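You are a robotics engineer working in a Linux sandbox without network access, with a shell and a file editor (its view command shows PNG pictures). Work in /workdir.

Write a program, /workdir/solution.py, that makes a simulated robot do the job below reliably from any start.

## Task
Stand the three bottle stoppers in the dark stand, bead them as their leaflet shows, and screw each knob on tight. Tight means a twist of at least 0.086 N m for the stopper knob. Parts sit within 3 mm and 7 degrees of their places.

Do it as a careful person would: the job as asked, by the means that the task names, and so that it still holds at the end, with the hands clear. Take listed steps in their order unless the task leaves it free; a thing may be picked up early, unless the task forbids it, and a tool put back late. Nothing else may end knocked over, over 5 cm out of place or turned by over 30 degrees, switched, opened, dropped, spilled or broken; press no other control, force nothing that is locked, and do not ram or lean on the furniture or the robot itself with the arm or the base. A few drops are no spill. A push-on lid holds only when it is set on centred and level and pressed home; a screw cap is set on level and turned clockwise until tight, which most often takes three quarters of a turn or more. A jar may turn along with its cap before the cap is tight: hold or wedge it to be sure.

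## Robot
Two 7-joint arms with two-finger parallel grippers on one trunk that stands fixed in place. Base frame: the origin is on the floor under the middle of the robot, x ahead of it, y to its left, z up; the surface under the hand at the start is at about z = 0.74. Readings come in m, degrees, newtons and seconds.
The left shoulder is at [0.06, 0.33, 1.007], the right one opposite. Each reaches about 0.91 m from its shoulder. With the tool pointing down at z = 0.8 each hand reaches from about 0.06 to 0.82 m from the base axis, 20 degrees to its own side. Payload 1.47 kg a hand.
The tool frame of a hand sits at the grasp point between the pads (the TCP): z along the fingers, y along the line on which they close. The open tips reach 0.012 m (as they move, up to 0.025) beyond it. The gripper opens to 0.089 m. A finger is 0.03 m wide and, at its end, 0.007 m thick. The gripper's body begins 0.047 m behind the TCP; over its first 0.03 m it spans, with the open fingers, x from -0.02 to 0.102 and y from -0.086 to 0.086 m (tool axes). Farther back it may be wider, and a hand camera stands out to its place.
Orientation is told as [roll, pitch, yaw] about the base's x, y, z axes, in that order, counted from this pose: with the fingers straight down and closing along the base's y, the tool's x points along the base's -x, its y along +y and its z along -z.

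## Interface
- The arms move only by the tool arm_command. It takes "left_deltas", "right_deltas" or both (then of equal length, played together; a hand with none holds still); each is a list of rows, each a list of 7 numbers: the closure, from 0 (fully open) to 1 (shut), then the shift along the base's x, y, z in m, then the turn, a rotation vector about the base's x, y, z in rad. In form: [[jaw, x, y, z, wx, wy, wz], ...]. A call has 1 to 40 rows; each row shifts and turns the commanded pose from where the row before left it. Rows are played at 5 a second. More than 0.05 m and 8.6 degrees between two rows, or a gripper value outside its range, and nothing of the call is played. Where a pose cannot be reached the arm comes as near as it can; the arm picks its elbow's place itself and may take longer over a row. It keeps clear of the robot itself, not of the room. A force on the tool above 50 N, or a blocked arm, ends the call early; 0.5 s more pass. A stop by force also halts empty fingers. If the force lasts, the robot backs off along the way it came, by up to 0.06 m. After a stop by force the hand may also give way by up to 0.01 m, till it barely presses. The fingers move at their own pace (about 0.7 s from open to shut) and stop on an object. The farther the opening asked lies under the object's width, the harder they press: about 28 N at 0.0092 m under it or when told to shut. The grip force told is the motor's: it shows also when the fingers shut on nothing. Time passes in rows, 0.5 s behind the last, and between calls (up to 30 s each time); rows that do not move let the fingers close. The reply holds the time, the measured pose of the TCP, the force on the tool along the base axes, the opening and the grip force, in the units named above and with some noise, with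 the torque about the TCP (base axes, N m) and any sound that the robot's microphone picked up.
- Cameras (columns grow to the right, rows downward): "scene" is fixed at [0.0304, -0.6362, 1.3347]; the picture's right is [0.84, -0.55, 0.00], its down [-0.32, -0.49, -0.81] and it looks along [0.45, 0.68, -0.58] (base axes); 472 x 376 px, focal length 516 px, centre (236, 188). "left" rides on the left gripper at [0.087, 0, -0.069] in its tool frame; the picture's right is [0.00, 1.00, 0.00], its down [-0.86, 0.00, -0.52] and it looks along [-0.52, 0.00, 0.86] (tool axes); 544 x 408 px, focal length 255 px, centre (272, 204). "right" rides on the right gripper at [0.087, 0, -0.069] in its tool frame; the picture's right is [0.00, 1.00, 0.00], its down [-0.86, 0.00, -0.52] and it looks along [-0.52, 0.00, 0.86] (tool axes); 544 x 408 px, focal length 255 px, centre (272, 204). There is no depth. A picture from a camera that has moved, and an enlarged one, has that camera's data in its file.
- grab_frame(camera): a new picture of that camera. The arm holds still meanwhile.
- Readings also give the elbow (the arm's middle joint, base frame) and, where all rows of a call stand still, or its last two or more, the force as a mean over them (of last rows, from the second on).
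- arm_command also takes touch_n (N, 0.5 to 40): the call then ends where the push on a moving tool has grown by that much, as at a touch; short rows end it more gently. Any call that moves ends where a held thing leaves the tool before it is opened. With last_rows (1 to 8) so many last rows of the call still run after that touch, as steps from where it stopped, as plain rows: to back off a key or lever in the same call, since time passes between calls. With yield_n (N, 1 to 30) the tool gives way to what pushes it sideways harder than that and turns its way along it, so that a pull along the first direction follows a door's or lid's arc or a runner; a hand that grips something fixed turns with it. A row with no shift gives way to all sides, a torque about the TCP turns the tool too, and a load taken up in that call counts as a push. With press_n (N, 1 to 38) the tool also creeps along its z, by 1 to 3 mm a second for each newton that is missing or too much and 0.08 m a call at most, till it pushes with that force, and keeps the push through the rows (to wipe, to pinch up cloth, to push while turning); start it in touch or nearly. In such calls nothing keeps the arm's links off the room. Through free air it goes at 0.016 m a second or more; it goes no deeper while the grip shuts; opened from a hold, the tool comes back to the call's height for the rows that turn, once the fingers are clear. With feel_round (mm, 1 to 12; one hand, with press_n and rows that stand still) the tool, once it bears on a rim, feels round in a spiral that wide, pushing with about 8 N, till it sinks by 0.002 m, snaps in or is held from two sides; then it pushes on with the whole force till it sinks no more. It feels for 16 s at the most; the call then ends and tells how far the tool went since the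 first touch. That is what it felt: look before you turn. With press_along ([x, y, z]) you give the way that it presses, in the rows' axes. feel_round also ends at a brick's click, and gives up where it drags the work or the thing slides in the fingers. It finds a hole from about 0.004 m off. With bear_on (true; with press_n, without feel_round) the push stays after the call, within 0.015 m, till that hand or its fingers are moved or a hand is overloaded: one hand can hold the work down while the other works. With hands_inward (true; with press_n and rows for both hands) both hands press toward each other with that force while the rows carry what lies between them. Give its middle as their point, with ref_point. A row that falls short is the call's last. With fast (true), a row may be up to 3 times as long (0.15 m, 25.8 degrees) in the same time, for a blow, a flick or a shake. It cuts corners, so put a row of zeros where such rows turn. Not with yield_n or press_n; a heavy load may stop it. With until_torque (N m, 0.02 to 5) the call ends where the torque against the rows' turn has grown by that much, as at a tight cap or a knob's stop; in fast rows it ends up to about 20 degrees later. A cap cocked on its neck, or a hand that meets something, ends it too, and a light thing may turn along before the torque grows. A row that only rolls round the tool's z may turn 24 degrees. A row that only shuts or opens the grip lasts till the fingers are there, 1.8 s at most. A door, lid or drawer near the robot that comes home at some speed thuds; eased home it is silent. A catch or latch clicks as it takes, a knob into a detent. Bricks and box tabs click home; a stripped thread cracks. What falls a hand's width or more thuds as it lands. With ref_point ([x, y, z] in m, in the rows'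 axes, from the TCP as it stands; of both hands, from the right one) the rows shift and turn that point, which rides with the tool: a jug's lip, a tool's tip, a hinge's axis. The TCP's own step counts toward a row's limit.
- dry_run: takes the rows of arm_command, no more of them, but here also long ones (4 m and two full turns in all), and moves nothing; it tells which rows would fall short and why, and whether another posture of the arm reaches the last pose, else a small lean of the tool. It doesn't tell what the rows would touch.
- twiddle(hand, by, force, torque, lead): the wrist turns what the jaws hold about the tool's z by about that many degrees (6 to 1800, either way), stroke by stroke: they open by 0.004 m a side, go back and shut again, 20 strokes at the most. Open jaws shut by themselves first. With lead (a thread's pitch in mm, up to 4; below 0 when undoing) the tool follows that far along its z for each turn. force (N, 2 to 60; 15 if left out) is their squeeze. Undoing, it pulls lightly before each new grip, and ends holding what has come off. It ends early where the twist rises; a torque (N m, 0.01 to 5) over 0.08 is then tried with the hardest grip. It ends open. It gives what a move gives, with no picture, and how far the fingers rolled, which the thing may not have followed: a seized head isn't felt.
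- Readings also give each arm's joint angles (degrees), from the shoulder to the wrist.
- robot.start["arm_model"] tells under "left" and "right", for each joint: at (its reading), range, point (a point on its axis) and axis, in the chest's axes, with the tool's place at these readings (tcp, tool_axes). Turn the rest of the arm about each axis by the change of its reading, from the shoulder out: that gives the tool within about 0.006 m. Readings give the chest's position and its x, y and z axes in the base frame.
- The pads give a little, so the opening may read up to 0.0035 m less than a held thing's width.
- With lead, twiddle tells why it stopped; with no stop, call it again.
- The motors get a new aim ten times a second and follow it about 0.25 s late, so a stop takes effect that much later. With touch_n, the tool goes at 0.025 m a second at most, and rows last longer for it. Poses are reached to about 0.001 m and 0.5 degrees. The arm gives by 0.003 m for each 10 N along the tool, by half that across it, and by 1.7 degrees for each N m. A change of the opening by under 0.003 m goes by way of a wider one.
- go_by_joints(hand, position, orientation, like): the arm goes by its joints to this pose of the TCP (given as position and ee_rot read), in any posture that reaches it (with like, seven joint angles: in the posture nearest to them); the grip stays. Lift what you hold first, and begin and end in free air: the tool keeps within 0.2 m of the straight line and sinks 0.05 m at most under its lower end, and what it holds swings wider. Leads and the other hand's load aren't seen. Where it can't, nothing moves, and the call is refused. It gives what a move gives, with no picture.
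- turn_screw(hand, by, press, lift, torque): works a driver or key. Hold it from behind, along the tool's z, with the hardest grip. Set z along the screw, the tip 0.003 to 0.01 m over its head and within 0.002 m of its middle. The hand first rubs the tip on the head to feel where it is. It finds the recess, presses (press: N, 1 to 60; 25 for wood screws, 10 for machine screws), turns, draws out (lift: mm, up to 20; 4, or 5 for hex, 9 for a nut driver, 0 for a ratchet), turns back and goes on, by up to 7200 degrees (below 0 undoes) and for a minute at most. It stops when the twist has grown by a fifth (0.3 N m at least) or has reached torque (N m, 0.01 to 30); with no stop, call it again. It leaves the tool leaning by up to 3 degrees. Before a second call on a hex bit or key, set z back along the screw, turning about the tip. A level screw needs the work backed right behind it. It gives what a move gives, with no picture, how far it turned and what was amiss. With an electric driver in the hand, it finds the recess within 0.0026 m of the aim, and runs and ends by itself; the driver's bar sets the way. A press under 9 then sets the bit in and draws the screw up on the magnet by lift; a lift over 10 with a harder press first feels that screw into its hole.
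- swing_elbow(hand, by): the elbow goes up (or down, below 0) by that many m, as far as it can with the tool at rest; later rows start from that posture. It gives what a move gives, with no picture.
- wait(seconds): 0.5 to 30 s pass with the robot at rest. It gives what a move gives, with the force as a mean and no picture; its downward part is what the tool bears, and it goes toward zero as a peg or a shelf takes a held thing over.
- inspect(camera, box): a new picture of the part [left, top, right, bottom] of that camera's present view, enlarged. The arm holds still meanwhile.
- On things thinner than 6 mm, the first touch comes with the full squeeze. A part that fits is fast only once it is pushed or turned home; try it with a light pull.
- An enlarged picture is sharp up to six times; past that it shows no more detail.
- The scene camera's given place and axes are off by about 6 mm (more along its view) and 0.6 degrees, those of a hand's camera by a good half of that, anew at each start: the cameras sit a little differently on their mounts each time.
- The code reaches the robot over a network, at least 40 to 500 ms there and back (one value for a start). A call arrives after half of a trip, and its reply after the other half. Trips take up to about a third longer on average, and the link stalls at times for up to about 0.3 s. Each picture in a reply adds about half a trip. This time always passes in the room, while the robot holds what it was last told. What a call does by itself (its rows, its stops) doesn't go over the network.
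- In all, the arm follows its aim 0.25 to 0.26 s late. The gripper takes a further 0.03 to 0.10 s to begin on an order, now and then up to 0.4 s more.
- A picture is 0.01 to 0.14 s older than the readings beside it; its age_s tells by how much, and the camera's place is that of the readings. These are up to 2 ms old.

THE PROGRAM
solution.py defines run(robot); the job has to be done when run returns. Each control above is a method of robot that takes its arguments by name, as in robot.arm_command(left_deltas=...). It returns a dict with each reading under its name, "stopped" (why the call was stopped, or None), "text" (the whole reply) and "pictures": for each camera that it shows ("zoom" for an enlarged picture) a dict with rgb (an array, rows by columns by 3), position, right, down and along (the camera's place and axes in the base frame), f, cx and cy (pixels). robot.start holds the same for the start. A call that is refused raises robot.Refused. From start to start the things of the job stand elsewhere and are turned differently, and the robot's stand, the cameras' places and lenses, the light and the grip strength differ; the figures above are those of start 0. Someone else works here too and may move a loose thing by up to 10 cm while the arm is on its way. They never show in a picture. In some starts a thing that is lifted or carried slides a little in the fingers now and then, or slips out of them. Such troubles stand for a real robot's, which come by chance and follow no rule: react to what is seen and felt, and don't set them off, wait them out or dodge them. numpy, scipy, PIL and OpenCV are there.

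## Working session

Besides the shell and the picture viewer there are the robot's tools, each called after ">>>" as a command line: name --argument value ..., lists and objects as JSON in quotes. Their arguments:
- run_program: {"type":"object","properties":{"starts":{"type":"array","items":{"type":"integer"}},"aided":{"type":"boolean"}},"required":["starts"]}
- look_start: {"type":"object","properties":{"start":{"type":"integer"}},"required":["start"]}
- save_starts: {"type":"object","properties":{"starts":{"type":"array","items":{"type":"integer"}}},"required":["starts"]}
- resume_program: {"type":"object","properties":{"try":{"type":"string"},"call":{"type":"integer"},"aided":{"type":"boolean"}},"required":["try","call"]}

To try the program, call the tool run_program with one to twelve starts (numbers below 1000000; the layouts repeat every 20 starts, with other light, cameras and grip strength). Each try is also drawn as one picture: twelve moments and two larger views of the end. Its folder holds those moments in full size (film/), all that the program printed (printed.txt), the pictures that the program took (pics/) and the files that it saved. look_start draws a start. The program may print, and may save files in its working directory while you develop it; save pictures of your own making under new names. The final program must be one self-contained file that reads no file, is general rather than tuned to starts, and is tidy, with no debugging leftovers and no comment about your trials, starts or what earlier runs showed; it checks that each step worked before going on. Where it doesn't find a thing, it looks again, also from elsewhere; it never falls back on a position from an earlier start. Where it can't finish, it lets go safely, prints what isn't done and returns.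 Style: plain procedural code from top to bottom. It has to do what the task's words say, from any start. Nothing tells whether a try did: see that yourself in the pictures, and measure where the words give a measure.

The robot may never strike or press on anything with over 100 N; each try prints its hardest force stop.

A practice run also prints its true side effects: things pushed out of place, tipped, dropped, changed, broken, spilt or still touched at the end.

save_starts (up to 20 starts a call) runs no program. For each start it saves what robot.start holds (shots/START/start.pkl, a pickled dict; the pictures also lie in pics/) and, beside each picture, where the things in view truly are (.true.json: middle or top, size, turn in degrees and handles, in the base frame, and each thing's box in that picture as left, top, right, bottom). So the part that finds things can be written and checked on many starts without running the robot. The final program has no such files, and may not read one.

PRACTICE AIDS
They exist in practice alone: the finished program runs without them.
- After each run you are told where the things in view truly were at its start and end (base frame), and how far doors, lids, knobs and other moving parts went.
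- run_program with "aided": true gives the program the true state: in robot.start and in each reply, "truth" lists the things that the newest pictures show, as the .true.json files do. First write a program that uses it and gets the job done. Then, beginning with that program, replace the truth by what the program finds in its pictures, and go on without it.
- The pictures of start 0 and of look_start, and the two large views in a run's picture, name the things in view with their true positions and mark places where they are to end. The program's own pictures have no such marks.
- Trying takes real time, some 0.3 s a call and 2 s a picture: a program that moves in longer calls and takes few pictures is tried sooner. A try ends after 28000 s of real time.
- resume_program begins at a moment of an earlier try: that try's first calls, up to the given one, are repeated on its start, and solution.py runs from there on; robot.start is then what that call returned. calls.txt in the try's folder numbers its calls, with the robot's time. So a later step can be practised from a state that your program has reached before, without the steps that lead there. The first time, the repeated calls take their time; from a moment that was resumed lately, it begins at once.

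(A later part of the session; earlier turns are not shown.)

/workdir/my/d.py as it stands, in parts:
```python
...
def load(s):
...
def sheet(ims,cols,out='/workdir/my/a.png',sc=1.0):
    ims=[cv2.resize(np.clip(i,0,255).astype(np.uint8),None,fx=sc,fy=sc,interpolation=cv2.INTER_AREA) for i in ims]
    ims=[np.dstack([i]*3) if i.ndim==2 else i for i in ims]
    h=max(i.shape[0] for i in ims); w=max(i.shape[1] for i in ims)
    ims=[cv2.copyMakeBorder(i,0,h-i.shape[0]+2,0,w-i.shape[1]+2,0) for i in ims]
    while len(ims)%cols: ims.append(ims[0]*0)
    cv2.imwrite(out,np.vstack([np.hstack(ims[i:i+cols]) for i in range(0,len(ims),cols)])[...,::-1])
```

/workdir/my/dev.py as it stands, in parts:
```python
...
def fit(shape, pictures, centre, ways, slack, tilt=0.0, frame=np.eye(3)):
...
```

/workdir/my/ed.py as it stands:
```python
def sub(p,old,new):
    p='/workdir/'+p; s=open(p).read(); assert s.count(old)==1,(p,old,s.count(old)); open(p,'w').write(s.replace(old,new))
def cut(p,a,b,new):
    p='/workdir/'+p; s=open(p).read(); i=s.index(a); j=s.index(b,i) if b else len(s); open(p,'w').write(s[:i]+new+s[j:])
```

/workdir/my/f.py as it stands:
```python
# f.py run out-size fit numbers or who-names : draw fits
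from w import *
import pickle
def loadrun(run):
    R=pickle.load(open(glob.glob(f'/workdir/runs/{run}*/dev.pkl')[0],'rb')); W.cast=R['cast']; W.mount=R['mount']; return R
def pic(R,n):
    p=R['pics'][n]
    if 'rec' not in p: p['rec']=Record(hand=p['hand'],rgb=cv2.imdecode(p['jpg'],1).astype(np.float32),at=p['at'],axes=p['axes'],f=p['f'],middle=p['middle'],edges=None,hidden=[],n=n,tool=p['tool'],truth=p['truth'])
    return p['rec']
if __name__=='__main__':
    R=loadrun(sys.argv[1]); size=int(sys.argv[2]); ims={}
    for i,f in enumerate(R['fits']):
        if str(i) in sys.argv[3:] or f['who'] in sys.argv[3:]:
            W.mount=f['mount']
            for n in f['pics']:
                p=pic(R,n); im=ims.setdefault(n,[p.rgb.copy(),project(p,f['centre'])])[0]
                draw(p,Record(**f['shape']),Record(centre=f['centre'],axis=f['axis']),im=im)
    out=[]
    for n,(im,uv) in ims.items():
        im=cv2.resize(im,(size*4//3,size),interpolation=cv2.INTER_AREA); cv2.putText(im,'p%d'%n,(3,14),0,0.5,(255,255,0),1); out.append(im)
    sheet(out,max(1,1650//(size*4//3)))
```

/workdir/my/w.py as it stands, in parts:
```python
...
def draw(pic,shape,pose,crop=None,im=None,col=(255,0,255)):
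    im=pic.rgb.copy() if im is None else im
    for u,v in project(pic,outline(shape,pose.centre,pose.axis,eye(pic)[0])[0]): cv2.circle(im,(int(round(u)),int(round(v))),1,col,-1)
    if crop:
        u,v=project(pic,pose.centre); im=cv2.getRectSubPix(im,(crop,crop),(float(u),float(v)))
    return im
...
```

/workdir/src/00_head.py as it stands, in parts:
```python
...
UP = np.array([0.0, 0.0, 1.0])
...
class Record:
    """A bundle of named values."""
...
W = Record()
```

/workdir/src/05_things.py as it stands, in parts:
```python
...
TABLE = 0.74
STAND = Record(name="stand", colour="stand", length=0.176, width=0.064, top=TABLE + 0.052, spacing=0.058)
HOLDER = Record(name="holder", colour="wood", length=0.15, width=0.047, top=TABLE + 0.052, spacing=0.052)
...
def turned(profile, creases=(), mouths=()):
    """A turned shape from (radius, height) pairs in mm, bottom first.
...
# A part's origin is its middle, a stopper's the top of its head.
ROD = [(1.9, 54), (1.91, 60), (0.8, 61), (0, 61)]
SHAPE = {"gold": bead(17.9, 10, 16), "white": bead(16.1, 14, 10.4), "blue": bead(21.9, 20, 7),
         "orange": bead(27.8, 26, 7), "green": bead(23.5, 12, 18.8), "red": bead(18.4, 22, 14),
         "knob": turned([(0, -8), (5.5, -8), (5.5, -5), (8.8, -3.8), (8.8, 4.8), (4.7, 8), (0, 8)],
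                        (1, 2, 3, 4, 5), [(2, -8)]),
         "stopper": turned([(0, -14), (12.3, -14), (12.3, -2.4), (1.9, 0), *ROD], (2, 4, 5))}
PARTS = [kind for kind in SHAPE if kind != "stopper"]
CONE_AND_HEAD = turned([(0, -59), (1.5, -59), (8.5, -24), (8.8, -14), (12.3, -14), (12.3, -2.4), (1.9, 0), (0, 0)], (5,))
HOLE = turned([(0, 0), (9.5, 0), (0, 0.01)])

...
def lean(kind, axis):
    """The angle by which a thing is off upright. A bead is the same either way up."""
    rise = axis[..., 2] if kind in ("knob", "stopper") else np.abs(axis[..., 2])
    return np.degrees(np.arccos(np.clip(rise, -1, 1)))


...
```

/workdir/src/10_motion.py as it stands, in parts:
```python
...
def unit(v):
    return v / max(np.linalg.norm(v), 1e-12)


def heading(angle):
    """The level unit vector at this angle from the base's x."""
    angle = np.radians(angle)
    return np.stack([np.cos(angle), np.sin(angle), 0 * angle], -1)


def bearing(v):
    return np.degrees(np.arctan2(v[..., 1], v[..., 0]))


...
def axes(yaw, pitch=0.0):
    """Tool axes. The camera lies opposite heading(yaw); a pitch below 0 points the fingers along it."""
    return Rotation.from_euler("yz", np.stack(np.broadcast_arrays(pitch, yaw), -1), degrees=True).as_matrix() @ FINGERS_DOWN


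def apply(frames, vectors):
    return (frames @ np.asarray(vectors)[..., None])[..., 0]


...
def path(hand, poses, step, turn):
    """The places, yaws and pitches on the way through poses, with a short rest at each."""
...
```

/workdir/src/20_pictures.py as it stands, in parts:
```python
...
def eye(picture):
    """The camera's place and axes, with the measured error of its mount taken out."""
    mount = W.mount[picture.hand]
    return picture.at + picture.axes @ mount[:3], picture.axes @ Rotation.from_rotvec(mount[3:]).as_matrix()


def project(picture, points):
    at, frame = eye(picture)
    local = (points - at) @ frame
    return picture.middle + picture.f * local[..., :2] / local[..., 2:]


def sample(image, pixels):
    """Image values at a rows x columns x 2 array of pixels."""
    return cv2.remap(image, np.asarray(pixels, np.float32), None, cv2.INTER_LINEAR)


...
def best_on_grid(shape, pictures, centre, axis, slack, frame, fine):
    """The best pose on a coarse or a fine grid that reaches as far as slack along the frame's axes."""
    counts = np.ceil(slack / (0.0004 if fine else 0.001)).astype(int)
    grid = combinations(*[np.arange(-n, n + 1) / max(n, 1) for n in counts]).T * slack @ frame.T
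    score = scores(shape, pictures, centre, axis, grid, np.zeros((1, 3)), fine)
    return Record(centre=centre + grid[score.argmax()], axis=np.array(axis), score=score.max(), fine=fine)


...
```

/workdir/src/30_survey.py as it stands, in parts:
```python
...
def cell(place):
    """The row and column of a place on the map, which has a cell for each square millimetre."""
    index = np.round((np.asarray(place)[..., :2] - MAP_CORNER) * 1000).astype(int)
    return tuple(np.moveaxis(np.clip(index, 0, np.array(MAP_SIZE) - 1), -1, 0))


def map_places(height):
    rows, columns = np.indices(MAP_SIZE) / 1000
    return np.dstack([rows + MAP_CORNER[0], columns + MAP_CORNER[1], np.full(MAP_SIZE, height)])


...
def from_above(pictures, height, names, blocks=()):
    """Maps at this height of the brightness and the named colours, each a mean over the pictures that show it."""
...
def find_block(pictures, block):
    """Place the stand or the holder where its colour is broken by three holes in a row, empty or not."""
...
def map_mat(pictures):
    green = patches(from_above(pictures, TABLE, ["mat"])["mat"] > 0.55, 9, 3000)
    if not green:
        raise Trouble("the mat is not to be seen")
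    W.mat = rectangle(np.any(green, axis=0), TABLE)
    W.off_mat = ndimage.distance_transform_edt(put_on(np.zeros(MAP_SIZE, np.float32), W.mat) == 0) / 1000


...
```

View /workdir/my/a.png

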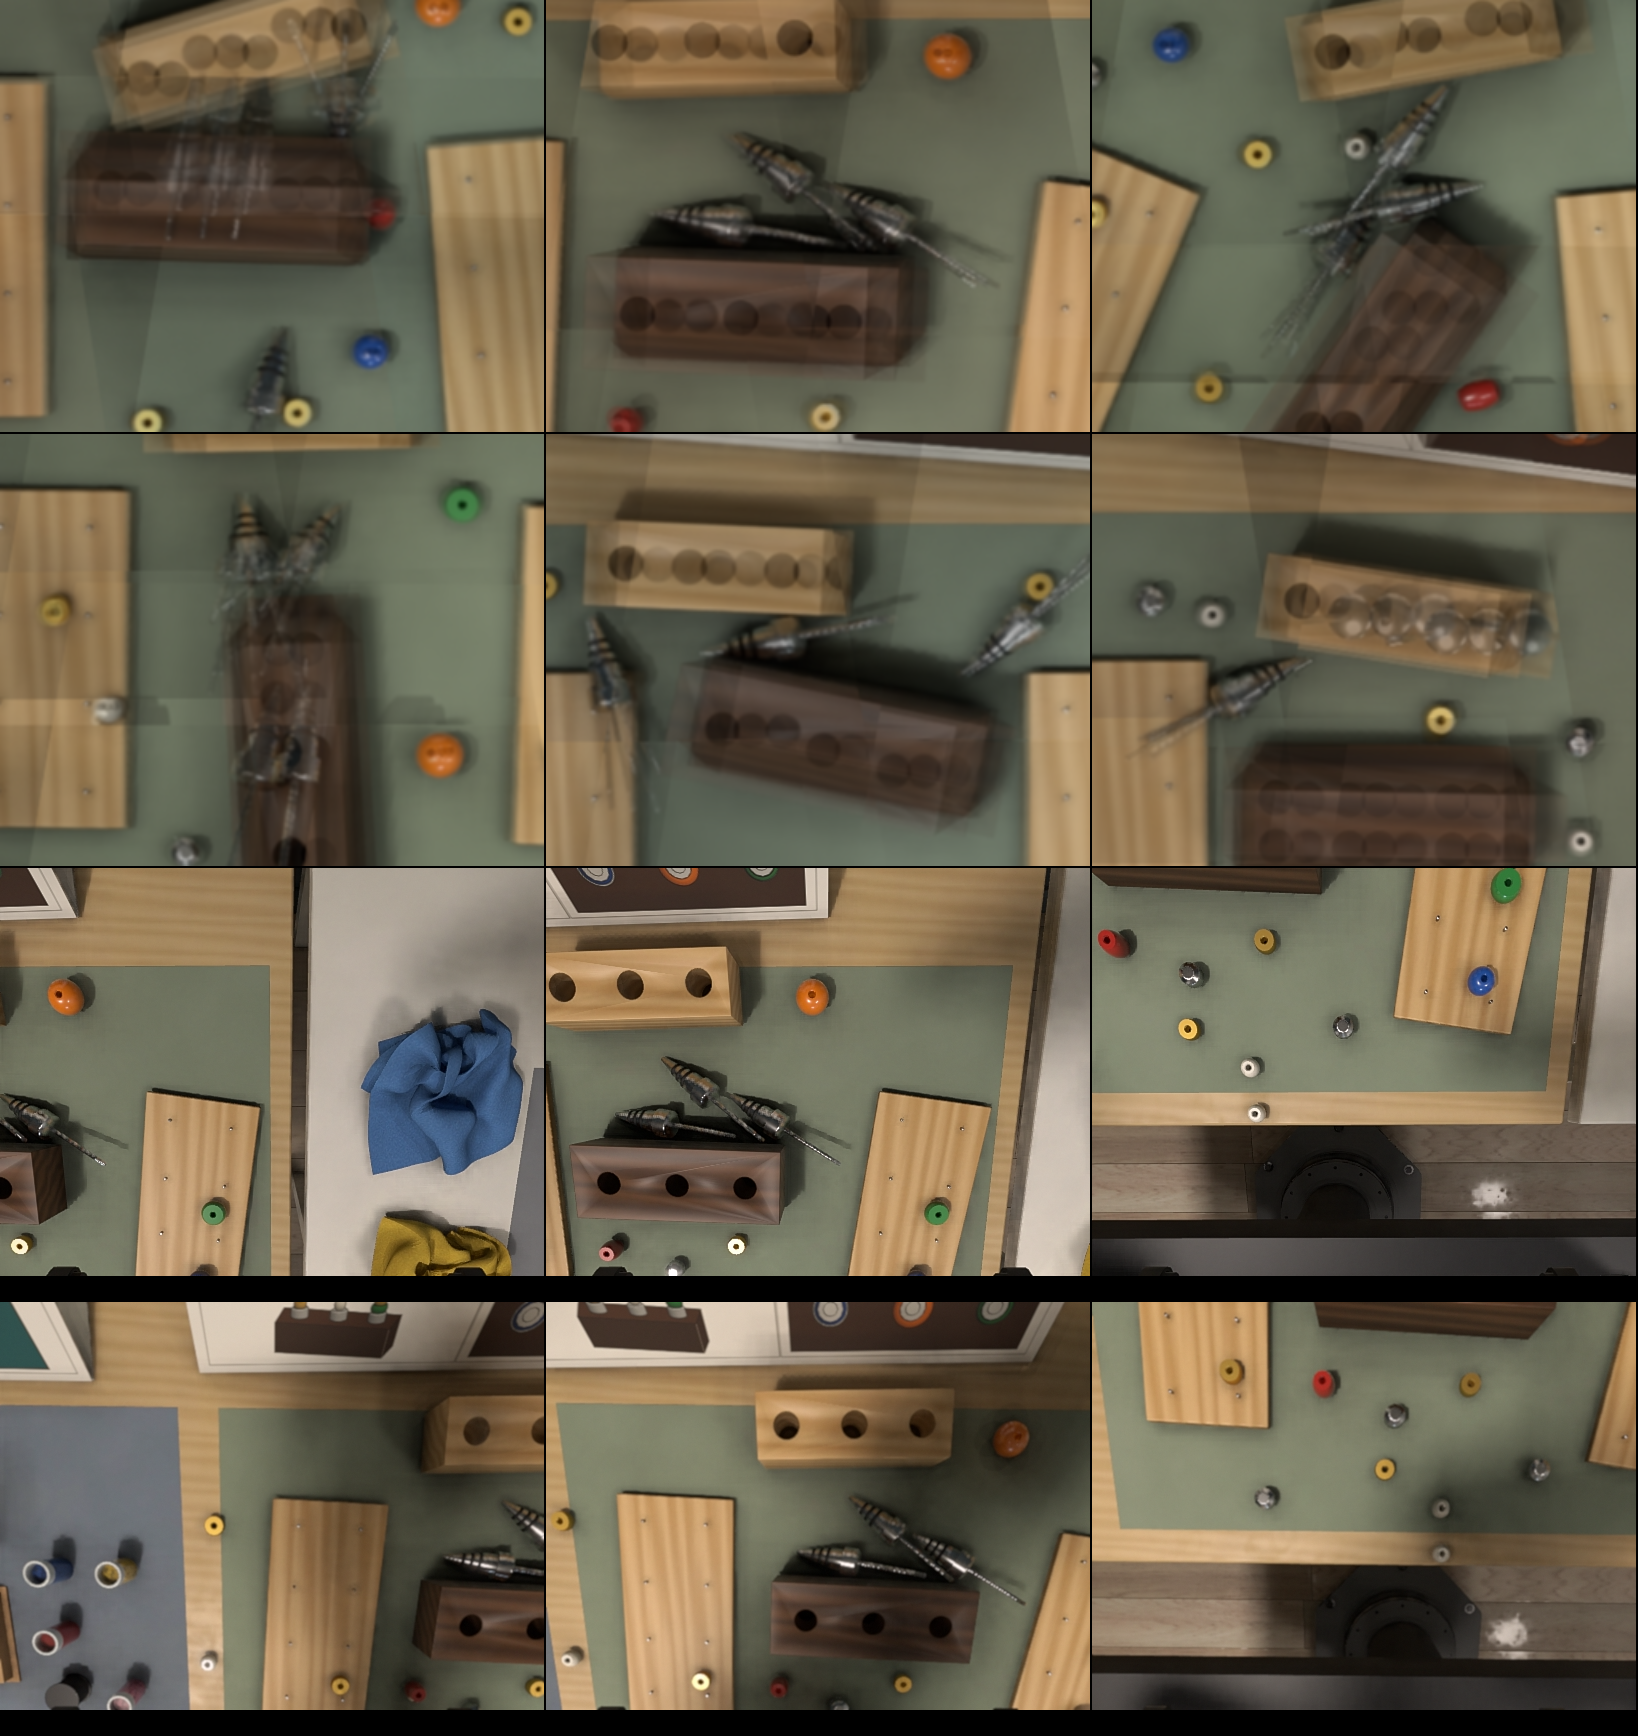

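```bash
cd /workdir/my; cat > n2.py <<'E'
from f import *
out=[]
WHOLE=turned([*(1000*CONE_AND_HEAD.profile[:-1]),*ROD],(5,))
for r,n,k in ((195,31,0),(195,32,0),(182,31,0),(189,37,2),(187,34,1),(181,34,1)):
    R=loadrun('031_start%d'%r); p=pic(R,n)
    tr=[t for t in p.truth if 'bottle' in t['name']]
    t=min(tr,key=lambda t:np.linalg.norm(project(p,np.array(t['centre']))-[272,204]))
    print(t,p.f,np.linalg.norm(p.at-t['centre']))
    best=None
    ways=[heading(y)*np.sin(np.radians(t['tilt']))+UP*np.cos(np.radians(t['tilt'])) for y in range(0,360,5)]
    s=fit(WHOLE,[pic(R,m) for m in range(30+(n-30)//3*3,33+(n-30)//3*3)],np.array(t['centre']),ways,0.002,2)
    print(s.centre-t['centre'],bearing(s.axis),lean('stopper',s.axis),s.score)
    im=cv2.getRectSubPix(p.rgb,(270,200),tuple(map(float,project(p,s.centre-0.02*s.axis))))
    out.append(cv2.resize(255*(im/255)**0.7,None,fx=2,fy=2,interpolation=cv2.INTER_CUBIC))
    im=draw(p,WHOLE,s)
    for z in (-20,-25,-30,-35,-40,-45,-50,-55): cv2.circle(im,tuple(int(round(v)) for v in project(p,s.centre+z/1000*s.axis)),1,(0,255,0),-1)
    im=cv2.getRectSubPix(im,(270,200),tuple(map(float,project(p,s.centre-0.02*s.axis))))
    if len(out)<8: out.append(cv2.resize(255*(im/255)**0.7,None,fx=2,fy=2,interpolation=cv2.INTER_CUBIC))
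sheet(out[:9],3)
E
python n2.py
```

```text
{'name': 'bottle stopper', 'centre': [0.507, 0.057, 0.755], 'size': [0.025, 0.025, 0.12], 'yaw': 38.0, 'tilt': 77, 'foot_top_z': [0.725, 0.786]} 729.9 0.26911124093950445
[ 0. -0.  0.] 119.44813148611675 77.59158810479126 0.1502337819476567
{'name': 'bottle stopper', 'centre': [0.507, 0.057, 0.755], 'size': [0.025, 0.025, 0.12], 'yaw': 38.0, 'tilt': 77, 'foot_top_z': [0.725, 0.786]} 732.4 0.26986867176461965
[ 0. -0.  0.] 119.44813148611675 77.59158810479126 0.1502337819476567
{'name': 'bottle stopper', 'centre': [0.547, 0.059, 0.755], 'size': [0.025, 0.025, 0.12], 'yaw': 162.0, 'tilt': 77, 'foot_top_z': [0.725, 0.786]} 732.4 0.27109443004237477
[-0.  0.  0.] -98.87924462647779 77.55203128660497 0.21231238673917693
{'name': 'bottle stopper', 'centre': [0.572, -0.085, 0.755], 'size': [0.025, 0.025, 0.12], 'yaw': -129.0, 'tilt': 77, 'foot_top_z': [0.725, 0.786]} 729.9 0.2692274317375553
[-0.  0. -0.] -48.08089998686526 77.56735712085556 0.09577736348027878
{'name': 'bottle stopper', 'centre': [0.35, 0.029, 0.807], 'size': [0.025, 0.025, 0.12], 'yaw': -99.0, 'tilt': 77, 'foot_top_z': [0.78, 0.835]} 568.3 0.21022107411009006
[0. 0. 0.] 169.21453599632122 77.19843613048948 0.21560002014812665
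{'name': 'bottle stopper', 'centre': [0.437, -0.044, 0.795], 'size': [0.025, 0.025, 0.12], 'yaw': -98.0, 'tilt': 91, 'foot_top_z': [0.777, 0.813]} 608.2 0.22295620646216593
[ 0. -0.  0.] 172.75167558199783 91.03309084401891 0.15264677161936963
```

View /workdir/my/a.png

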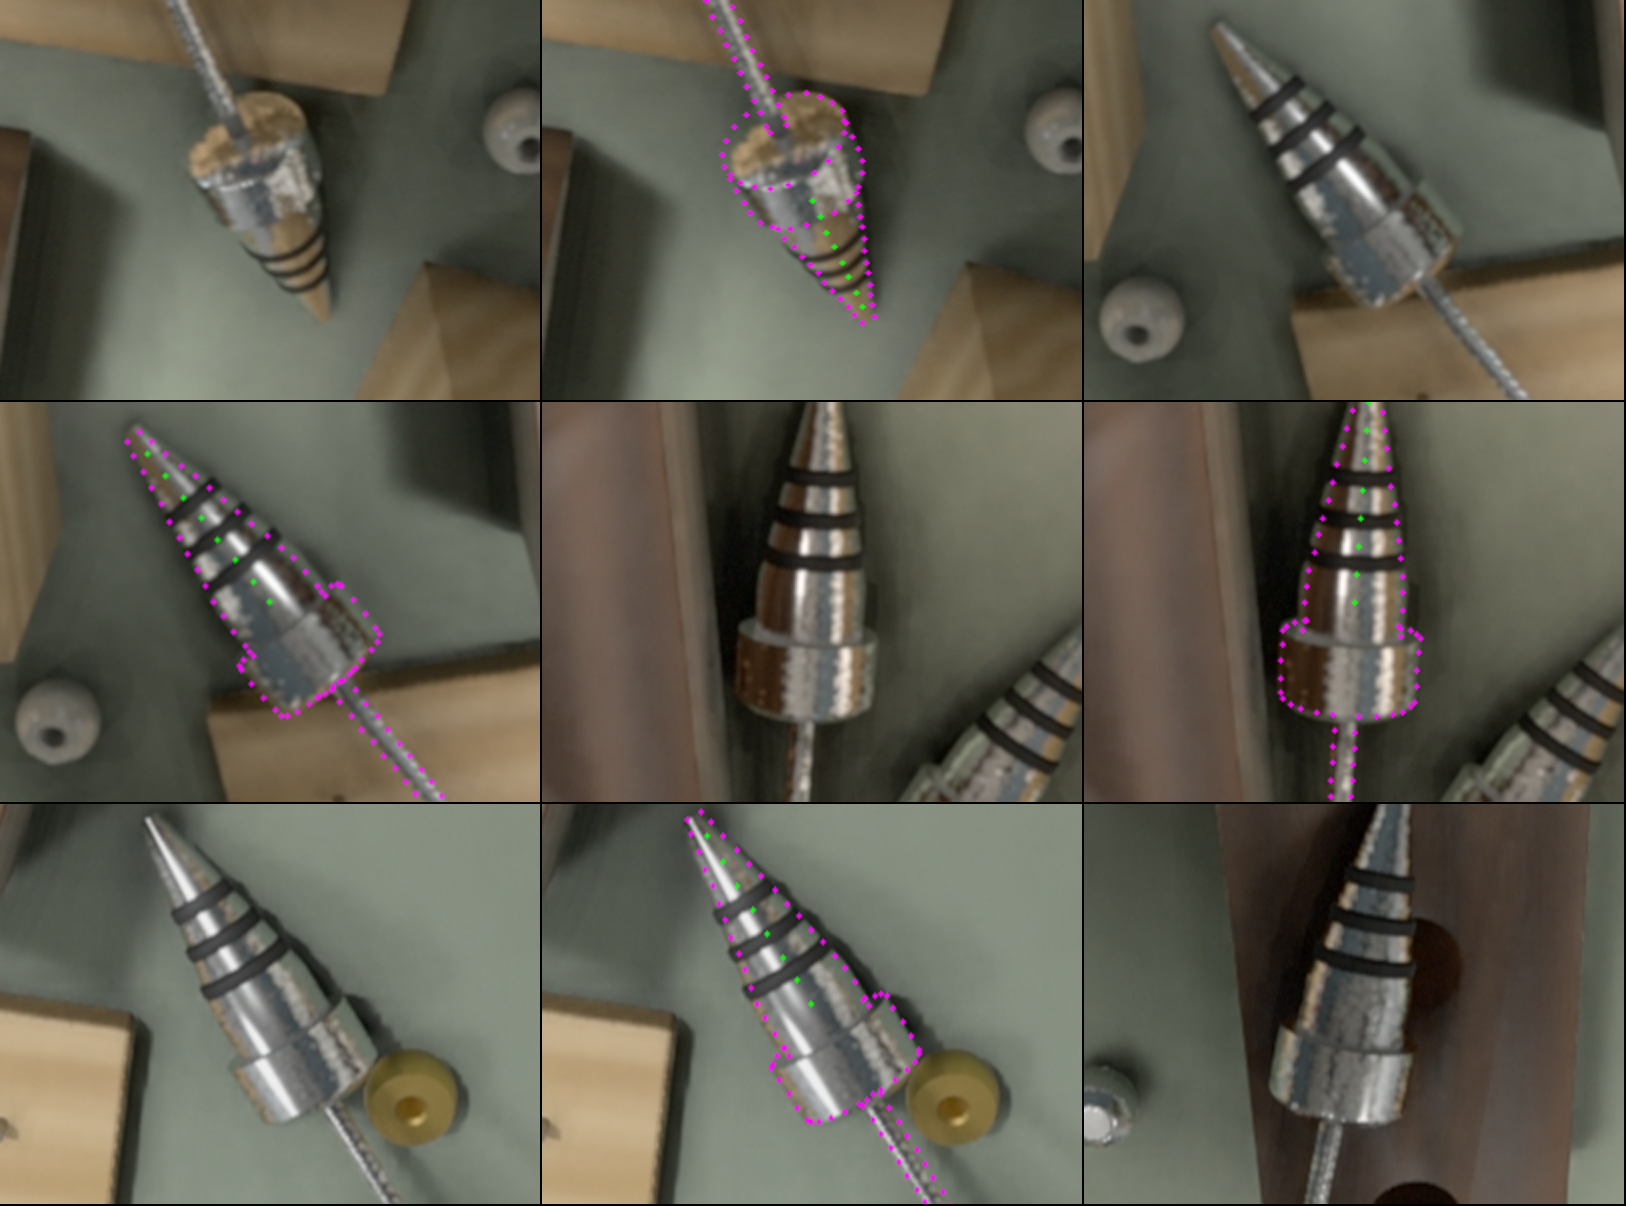

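```bash
cd /workdir/my; cat > n3.py <<'E'
from f import *
WHOLE=turned([*(1000*CONE_AND_HEAD.profile[:-1]),*ROD],(5,))
ref={}; prof=[]; 
zs=np.arange(-60,0,0.25)/1000
for r in (181,182,183,187,189,195):
    R=loadrun('031_start%d'%r)
    tr=list({tuple(t['centre']):t for p in R['pics'][22:30] for t in p['truth'] if 'bottle' in t['name']}.values())[:3]
    for k,t in enumerate(tr):
        if t['tilt']==0: continue
        ps=[pic(R,m) for m in range(30+3*k,33+3*k)]
        ways=[heading(y)*np.sin(np.radians(t['tilt']))+UP*np.cos(np.radians(t['tilt'])) for y in range(0,360,4)]
        s=fit(WHOLE,ps,np.array(t['centre']),ways,0.002,2)
        print(r,k,(s.centre-t['centre'])*1000,round(bearing(s.axis)),round(lean('stopper',s.axis)),t['tilt'],round(s.score,2))
        ref[r,k]=(s.centre,s.axis,s.score)
        for p in ps:
            at=eye(p)[0]; front=unit((at-s.centre)-((at-s.centre)@s.axis)*s.axis)
            if abs(unit(at-s.centre)@s.axis)>0.35: continue
            rad=np.interp(zs,WHOLE.profile[1:,1],WHOLE.profile[1:,0]); side=np.cross(s.axis,front)
            pts=s.centre+zs[:,None,None]*s.axis+rad[:,None,None]*(np.cos(np.linspace(-.8,.8,9))[:,None]*front+np.sin(np.linspace(-.8,.8,9))[:,None]*side)
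            v=sample(p.rgb.mean(2),project(p,pts)).mean(1)
            if v.min()>0: prof.append(np.log(v+5))
pickle.dump(ref,open('fallen.pkl','wb'))
m=np.mean(prof,0); g=np.gradient(m)
print(len(prof)); print([(round(zs[i]*1000,2),round(g[i],2)) for i in range(1,len(g)-1) if abs(g[i])>0.04 and abs(g[i])>=abs(g[i-1]) and abs(g[i])>=abs(g[i+1])])
E
python n3.py
```

```text
181 0 [-0.05 -0.12 -0.33] 165 77 77 0.16
181 1 [ 0.39 -0.42  0.31] 173 91 91 0.15
181 2 [-1.07 -0.16 -0.11] 4 52 52 0.12
182 0 [-1.37  0.55  0.79] -99 78 77 0.21
182 1 [-1.01 -0.45  0.63] -128 78 77 0.15
182 2 [ 0.3  -0.3   0.19] -121 78 77 0.12
183 0 [ 1.12 -1.88  0.14] 144 76 77 0.11
183 1 [1.12 0.01 0.03] 142 84 85 0.08
183 2 [ 1.85 -1.27  0.37] 103 77 77 0.17
187 0 [0.38 1.5  0.22] 178 57 57 0.17
187 1 [1.52 1.56 0.78] 169 77 77 0.22
187 2 [1.64 0.81 0.01] 147 59 60 0.12
189 0 [-0.73  2.41 -0.34] -166 68 73 0.11
189 1 [-1.15  2.91 -1.18] -78 79 77 0.15
189 2 [-0.59  1.35 -0.35] -48 78 77 0.1
195 0 [ 0.98 -0.76  0.94] 119 78 77 0.15
20
[(np.float64(-59.25), np.float32(0.06)), (np.float64(-43.75), np.float32(-0.19)), (np.float64(-41.0), np.float32(0.17)), (np.float64(-36.75), np.float32(-0.23)), (np.float64(-34.0), np.float32(0.19)), (np.float64(-29.5), np.float32(-0.23)), (np.float64(-27.0), np.float32(0.19)), (np.float64(-1.5), np.float32(-0.05))]
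```

```bash
cd /workdir/my; cat > n4.py <<'E'
from f import *
ref=pickle.load(open('fallen.pkl','rb'))
out=[]
for r in (181,182,183,187,189,195):
    R=loadrun('031_start%d'%r); ps=[pic(R,i) for i in range(22,30)]
    W.stand, W.holder = Record(**vars(STAND), yaw=90), Record(**vars(HOLDER), yaw=90)
    map_mat(ps)
    for b in (W.stand,W.holder):
        try: find_block(ps,b)
        except Trouble as e: print(e)
    tr={t['name']:t for p in ps for t in p.truth}
    print(r,W.stand.centre,W.stand.yaw,tr['dark stopper stand']['centre'],tr['dark stopper stand']['yaw'],W.holder.centre,W.holder.yaw)
    c=np.mean([v[0] for k,v in ref.items() if k[0]==r],0); i,j=cell(c)
    row=[]
    for h in (TABLE+0.015,TABLE+0.06):
        tot=0;cnt=0
        for p in ps:
            l=np.log(p.rgb.mean(2)+20); hp=np.abs(l-cv2.GaussianBlur(l,(0,0),1.5)); 
            hp=cv2.medianBlur(np.uint8(np.clip(hp*1000,0,255)),11).astype(np.float32)
            px=project(p,map_places(h)); tot=tot+sample(hp,px); cnt=cnt+sample(hp*0+1,px)
        row.append(tot/np.maximum(cnt,.5)*3)
    v=from_above(ps,TABLE+0.015,['knob','mat','wood','stand'])
    row.append(np.nan_to_num(v['knob'])*255)
    row.append(255-np.nan_to_num(np.maximum.reduce([v['mat'],v['wood'],v['stand']]))*255)
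    for m in row:
        m=np.dstack([m]*3).astype(np.float32).copy()
        for k,(cc,ax,s) in ref.items():
            if k[0]==r: cv2.circle(m,tuple(int(x) for x in cell(cc-0.02*ax)[::-1]),2,(255,0,0),-1)
        out.append(cv2.getRectSubPix(m,(400,280),(float(j),float(i)))[::-1,::-1])
sheet(out,4)
E
python n4.py
```

```text
181 [ 0.4  -0.04  0.79] 88 [0.405, -0.043, 0.766] -92.0 [ 0.51 -0.05  0.79] 107
182 [0.5  0.05 0.79] 88 [0.498, 0.049, 0.766] -92.0 [0.65 0.07 0.79] 93
183 [ 0.41 -0.    0.79] 146 [0.414, 0.0, 0.766] -34.0 [ 0.62 -0.03  0.79] 100
187 [0.37 0.02 0.79] 4 [0.372, 0.016, 0.766] 3.0 [0.59 0.02 0.79] 92
189 [0.5  0.04 0.79] 79 [0.496, 0.035, 0.766] -102.0 [0.6  0.11 0.79] 88
195 [ 0.44 -0.05  0.79] 89 [0.435, -0.046, 0.766] 89.0 [ 0.57 -0.05  0.79] 80
```

View /workdir/my/a.png

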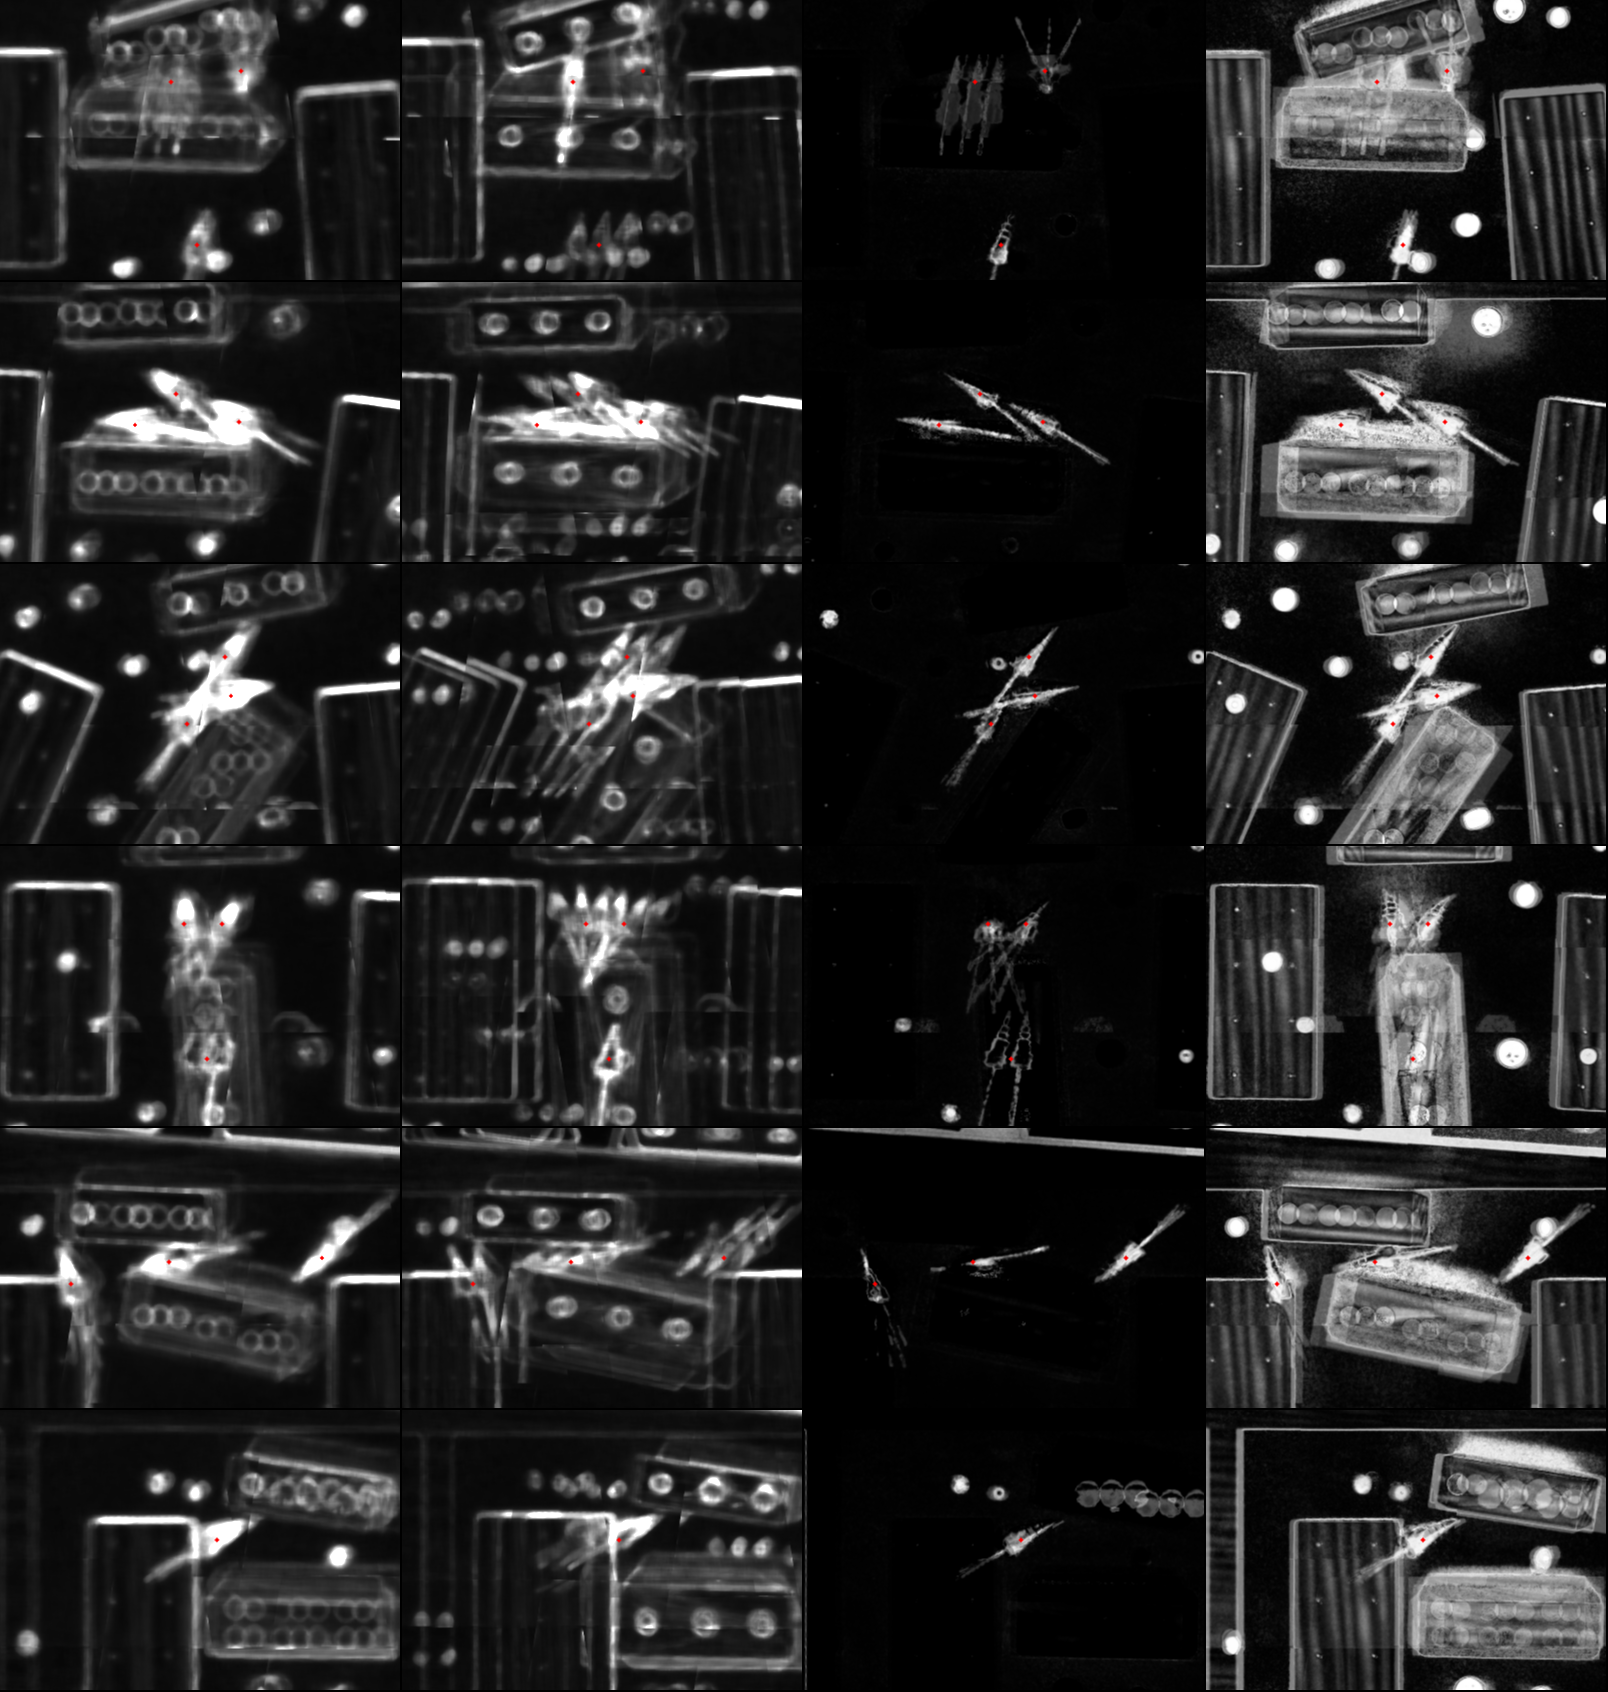

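```bash
cd /workdir/my; cp -r ../src ../src_bak_0700; cat > e1.py <<'E'
from ed import *
cut('src/05_things.py','ROD = [(1.9','SHAPE = {','''ROD = [(1.9, 54), (1.91, 60), (0.8, 61), (0, 61)]
HEAD = [(12.3, -14), (12.3, -2.4), (1.9, 0)]
RINGED_CONE = [(0, -59), *((13.3 + z / 5, z) for z in (-59, -43.7, -41, -36.7, -34, -29.6, -27, -24)), (8.8, -14)]
''')
sub('src/05_things.py','turned([(0, -14), (12.3, -14), (12.3, -2.4), (1.9, 0), *ROD], (2, 4, 5))','turned([(0, -14), *HEAD, *ROD], (2, 4, 5))')
sub('src/05_things.py','HOLE = turned(','WHOLE_STOPPER = turned([*RINGED_CONE, *HEAD, *ROD], (2, 3, 4, 5, 6, 7, 10, 11))\nHOLE = turned(')
sub('src/20_pictures.py','(0.0004 if fine else 0.001)','(0.0004 if fine else max(0.001, slack.min() / 8))')
E
python e1.py; grep -n "stopper\|!!" ../runs/029_start195/log.txt | head -40; cat > n5.py <<'E'
from f import *
import os
out=[]
for run in sorted(glob.glob('/workdir/runs/02[89]_*')):
    if not os.path.exists(run+'/dev.pkl'): continue
    R=loadrun(os.path.basename(run))
    for f in R['fits']:
        if f['who']=='refit_held' and f['name']=='whole':
            W.mount=f['mount']; p=pic(R,f['pics'][0]); place,frame=p.tool
            yaw=bearing(frame[:,1])-90; ax=axes(yaw)
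            ways=[Rotation.from_rotvec(np.radians(a)*ax[:,1]).apply(f['axis0']) for a in range(-40,41,4)]
            t0=time.time()
            s=fit(WHOLE_STOPPER,[p],f['centre0']-0.015*UP,ways,[0.02,0.001,0.025],[0,2,0],ax)
            tr=min([t for t in p.truth if 'bottle' in t['name']],key=lambda t:np.linalg.norm(t['centre']-s.centre)) if p.truth else None
            print(run[-12:],p.n,'old %.2f new %.2f'%(f['score'],s.score),'moved',(s.centre-f['centre0'])@ax*1000,'lean %.1f'%lean('stopper',s.axis),*(['err',(s.centre+0.001*UP-tr['centre'])@ax*1000,tr['tilt']] if tr else []),'%.1fs'%(time.time()-t0))
            if '195' in run: out.append(draw(p,WHOLE_STOPPER,s))
sheet(out,3)
E
python n5.py
```

```text
6: 105.7 == standing stopper 2 MB 320 real 159
7: 128.3   fit#28 find_stopper stopper p16 0.20 moved [0.1 1.2 0. ] lean 0 err [0.1 0.2 0. ]
8: 132.2   at draw_stopper right [566. -54. 907.] yaw -180 pitch 0 cost 0.0 off [0.5 0.4 0. ] J [ 11  25  21  96 -10  61  35]
9: 132.2   fit#29 grip stopper p17 0.21 moved [-0.1  0.1  0. ] lean 0 err [-0.   0.3  0. ]
10: 150.9   at sink_stopper right [437. -47. 928.] yaw -180 pitch 0 cost 0.0 off [-0.6 -0.8  0.7] J [ 13   3  24 121  -1  57  38]
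11: 150.9   fit#30 sink_stopper hole p18 0.25 moved [ 6.5 -0.8  0. ] lean 0
13: 158.7   stop sink_stopper {'touch_n': 5} row 9 (right hand): z 0.8757 F [0.4, 0.1, 1.0]
14: 160.9 !!  standing stopper 2 it does not go into the hole ['sink_stopper']
16: 213.2   at sink_stopper right [436. -47. 928.] yaw -169 pitch 0 cost 0.0 off [-0.9  0.1 -1.4] J [  7   3  30 121  -2  56  28]
17: 213.2   fit#32 sink_stopper hole p27 0.13 moved [-6.2  5.7  0. ] lean 0
19: 221.2   stop sink_stopper {'touch_n': 5} row 10 (right hand) z 0.8686 F [-0.8, -0.6, -0.7]
20: 223.6 !!  standing stopper 2 it does not go into the hole ['sink_stopper']
22: 275.1   at sink_stopper right [435. -47. 928.] yaw -250 pitch 0 cost 0.0 off [-0.4  0.6  0.1] J [-11   4  49 121  -3  57 109]
23: 275.1   fit#34 sink_stopper hole p36 0.17 moved [ 7.4 -1.   0. ] lean 0
25: 293.2   fit#36 find_stopper stopper p37 -0.03 moved [-1.1  4.3  0. ] lean 0
26: 293.2 !!  standing stopper 2 the stopper is not where it should be ['find_stopper', 'locate']
28: 347.4   fit#37 find_stopper stopper p46 0.01 moved [0.3 3.7 0. ] lean 0
29: 347.4 !!  standing stopper 2 the stopper is not where it should be ['find_stopper', 'locate']
31: 399.9   fit#38 find_stopper stopper p55 0.02 moved [-1.  -1.6  0. ] lean 0
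32: 399.9 !!  standing stopper 2 the stopper is not where it should be ['find_stopper', 'locate']
028_start180 18 old 0.13 new 0.03 moved [3.04 0.01 5.79] lean 30.3 err [ 1.69 -0.27  5.89] 0 2.3s
028_start180 22 old 0.14 new 0.03 moved [-3.01  0.17  5.34] lean 4.2 err [-5.29 -0.35  5.44] 0 1.6s
028_start180 26 old 0.15 new 0.03 moved [-9.52  0.36 12.96] lean 34.4 err [-10.29   0.72  12.46] 0 1.7s
028_start181 18 old 0.15 new 0.05 moved [-6.13 -0.03 11.5 ] lean 8.1 err [-8.1  -0.14 11.6 ] 0 1.5s
028_start181 22 old 0.13 new 0.05 moved [-15.74   0.1   25.7 ] lean 12.0 err [-16.04   0.28  25.2 ] 0 1.4s
028_start181 26 old 0.11 new 0.04 moved [-12.46   0.39  21.19] lean 9.2 err [-13.55   0.17  20.79] 0 1.7s
028_start183 18 old 0.14 new 0.05 moved [-0.52  0.79 -0.16] lean 2.7 err [ 0.55  1.09 -0.56] 0 1.6s
028_start183 22 old 0.14 new 0.03 moved [-13.37  -0.05  20.33] lean 41.8 err [-13.82   0.57  20.13] 0 1.6s
028_start183 26 old 0.13 new 0.03 moved [-8.12  1.16 11.91] lean 40.1 err [-8.43  1.06 12.41] 0 1.5s
028_start184 18 old 0.10 new 0.03 moved [ 1.13  1.51 10.23] lean 33.1 err [-0.78  1.82 10.33] 0 1.6s
028_start184 22 old 0.11 new 0.02 moved [-1.05  0.73 13.  ] lean 34.1 err [-1.93  0.24 12.4 ] 0 1.5s
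028_start184 26 old 0.12 new 0.02 moved [-6.97  1.28 11.22] lean 8.3 err [-7.66  1.28 11.72] 0 1.4s
028_start185 18 old 0.15 new 0.06 moved [-17.39  -0.88  30.03] lean 15.2 err [-18.26  -0.26  30.43] 0 1.5s
028_start185 22 old 0.14 new 0.03 moved [-4.68  1.01 11.37] lean 0.9 err [-5.39  1.35 11.97] 0 1.7s
028_start185 26 old 0.14 new 0.04 moved [-1.2   0.56  7.57] lean 0.7 err [-2.44  0.63  7.56] 0 1.5s
028_start186 18 old 0.12 new 0.05 moved [-20.02   2.42  35.71] lean 12.3 err [-21.14   2.34  35.41] 0 1.3s
028_start186 22 old 0.10 new 0.05 moved [-20.19   2.57  38.41] lean 14.1 err [-21.89   2.23  38.11] 0 1.4s
028_start186 26 old 0.11 new 0.05 moved [-15.65   2.23  28.66] lean 9.5 err [-16.39   2.69  28.76] 0 1.5s
028_start191 18 old 0.11 new 0.02 moved [1.56 0.54 8.78] lean 25.1 err [1.03 0.49 8.68] 0 1.9s
028_start191 22 old 0.09 new 0.03 moved [-0.83  0.52  1.63] lean 39.6 err [-2.02  0.14  1.33] 0 1.5s
028_start191 26 old 0.11 new 0.03 moved [-1.    1.07 11.45] lean 24.9 err [-2.06  1.53 11.25] 0 1.7s
028_start193 18 old 0.12 new 0.03 moved [-2.15  1.01  3.77] lean 3.7 err [-4.3   1.02  3.97] 0 1.8s
028_start193 22 old 0.08 new 0.04 moved [0.73 0.43 9.86] lean 28.7 err [-1.78  0.64  9.86] 0 1.9s
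028_start193 26 old 0.08 new 0.04 moved [-13.24   1.    31.01] lean 4.4 err [-15.21   0.84  31.31] 0 1.6s
028_start195 18 old 0.11 new 0.04 moved [-17.68  -0.09  29.18] lean 13.4 err [-17.21   0.2   29.08] 0 1.6s
028_start195 22 old 0.12 new 0.03 moved [-0.95  0.05 12.7 ] lean 28.1 err [-0.8   0.27 12.2 ] 0 1.5s
028_start195 26 old 0.12 new 0.03 moved [ 0.16  0.38 11.91] lean 28.1 err [-0.62 -0.32 11.11] 0 2.2s
028_start199 18 old 0.12 new 0.04 moved [-18.9    1.46  31.77] lean 13.0 err [-19.06   1.86  31.57] 0 2.3s
028_start199 22 old 0.12 new 0.04 moved [-0.56  1.24 12.63] lean 29.0 err [-1.4   1.24 12.83] 0 1.5s
028_start199 26 old 0.12 new 0.03 moved [-4.31  1.52 11.51] lean 0.5 err [-4.72  0.72 11.61] 0 1.5s
029_start191 18 old 0.10 new 0.03 moved [ 0.78  0.83 10.27] lean 25.9 err [-0.61  0.23 10.67] 0 1.4s
029_start195 18 old -0.04 new 0.11 moved [11.52  0.69 34.49] lean 15.2 err [-1.29  0.32  2.79] 13 1.7s
029_start195 27 old -0.04 new 0.10 moved [19.16  0.27 27.62] lean 25.0 err [-3.95  0.22  8.02] 29 1.7s
029_start195 36 old -0.04 new 0.09 moved [19.11 -0.76 42.91] lean 26.8 err [-12.31  -1.23  28.81] 40 1.8s
```

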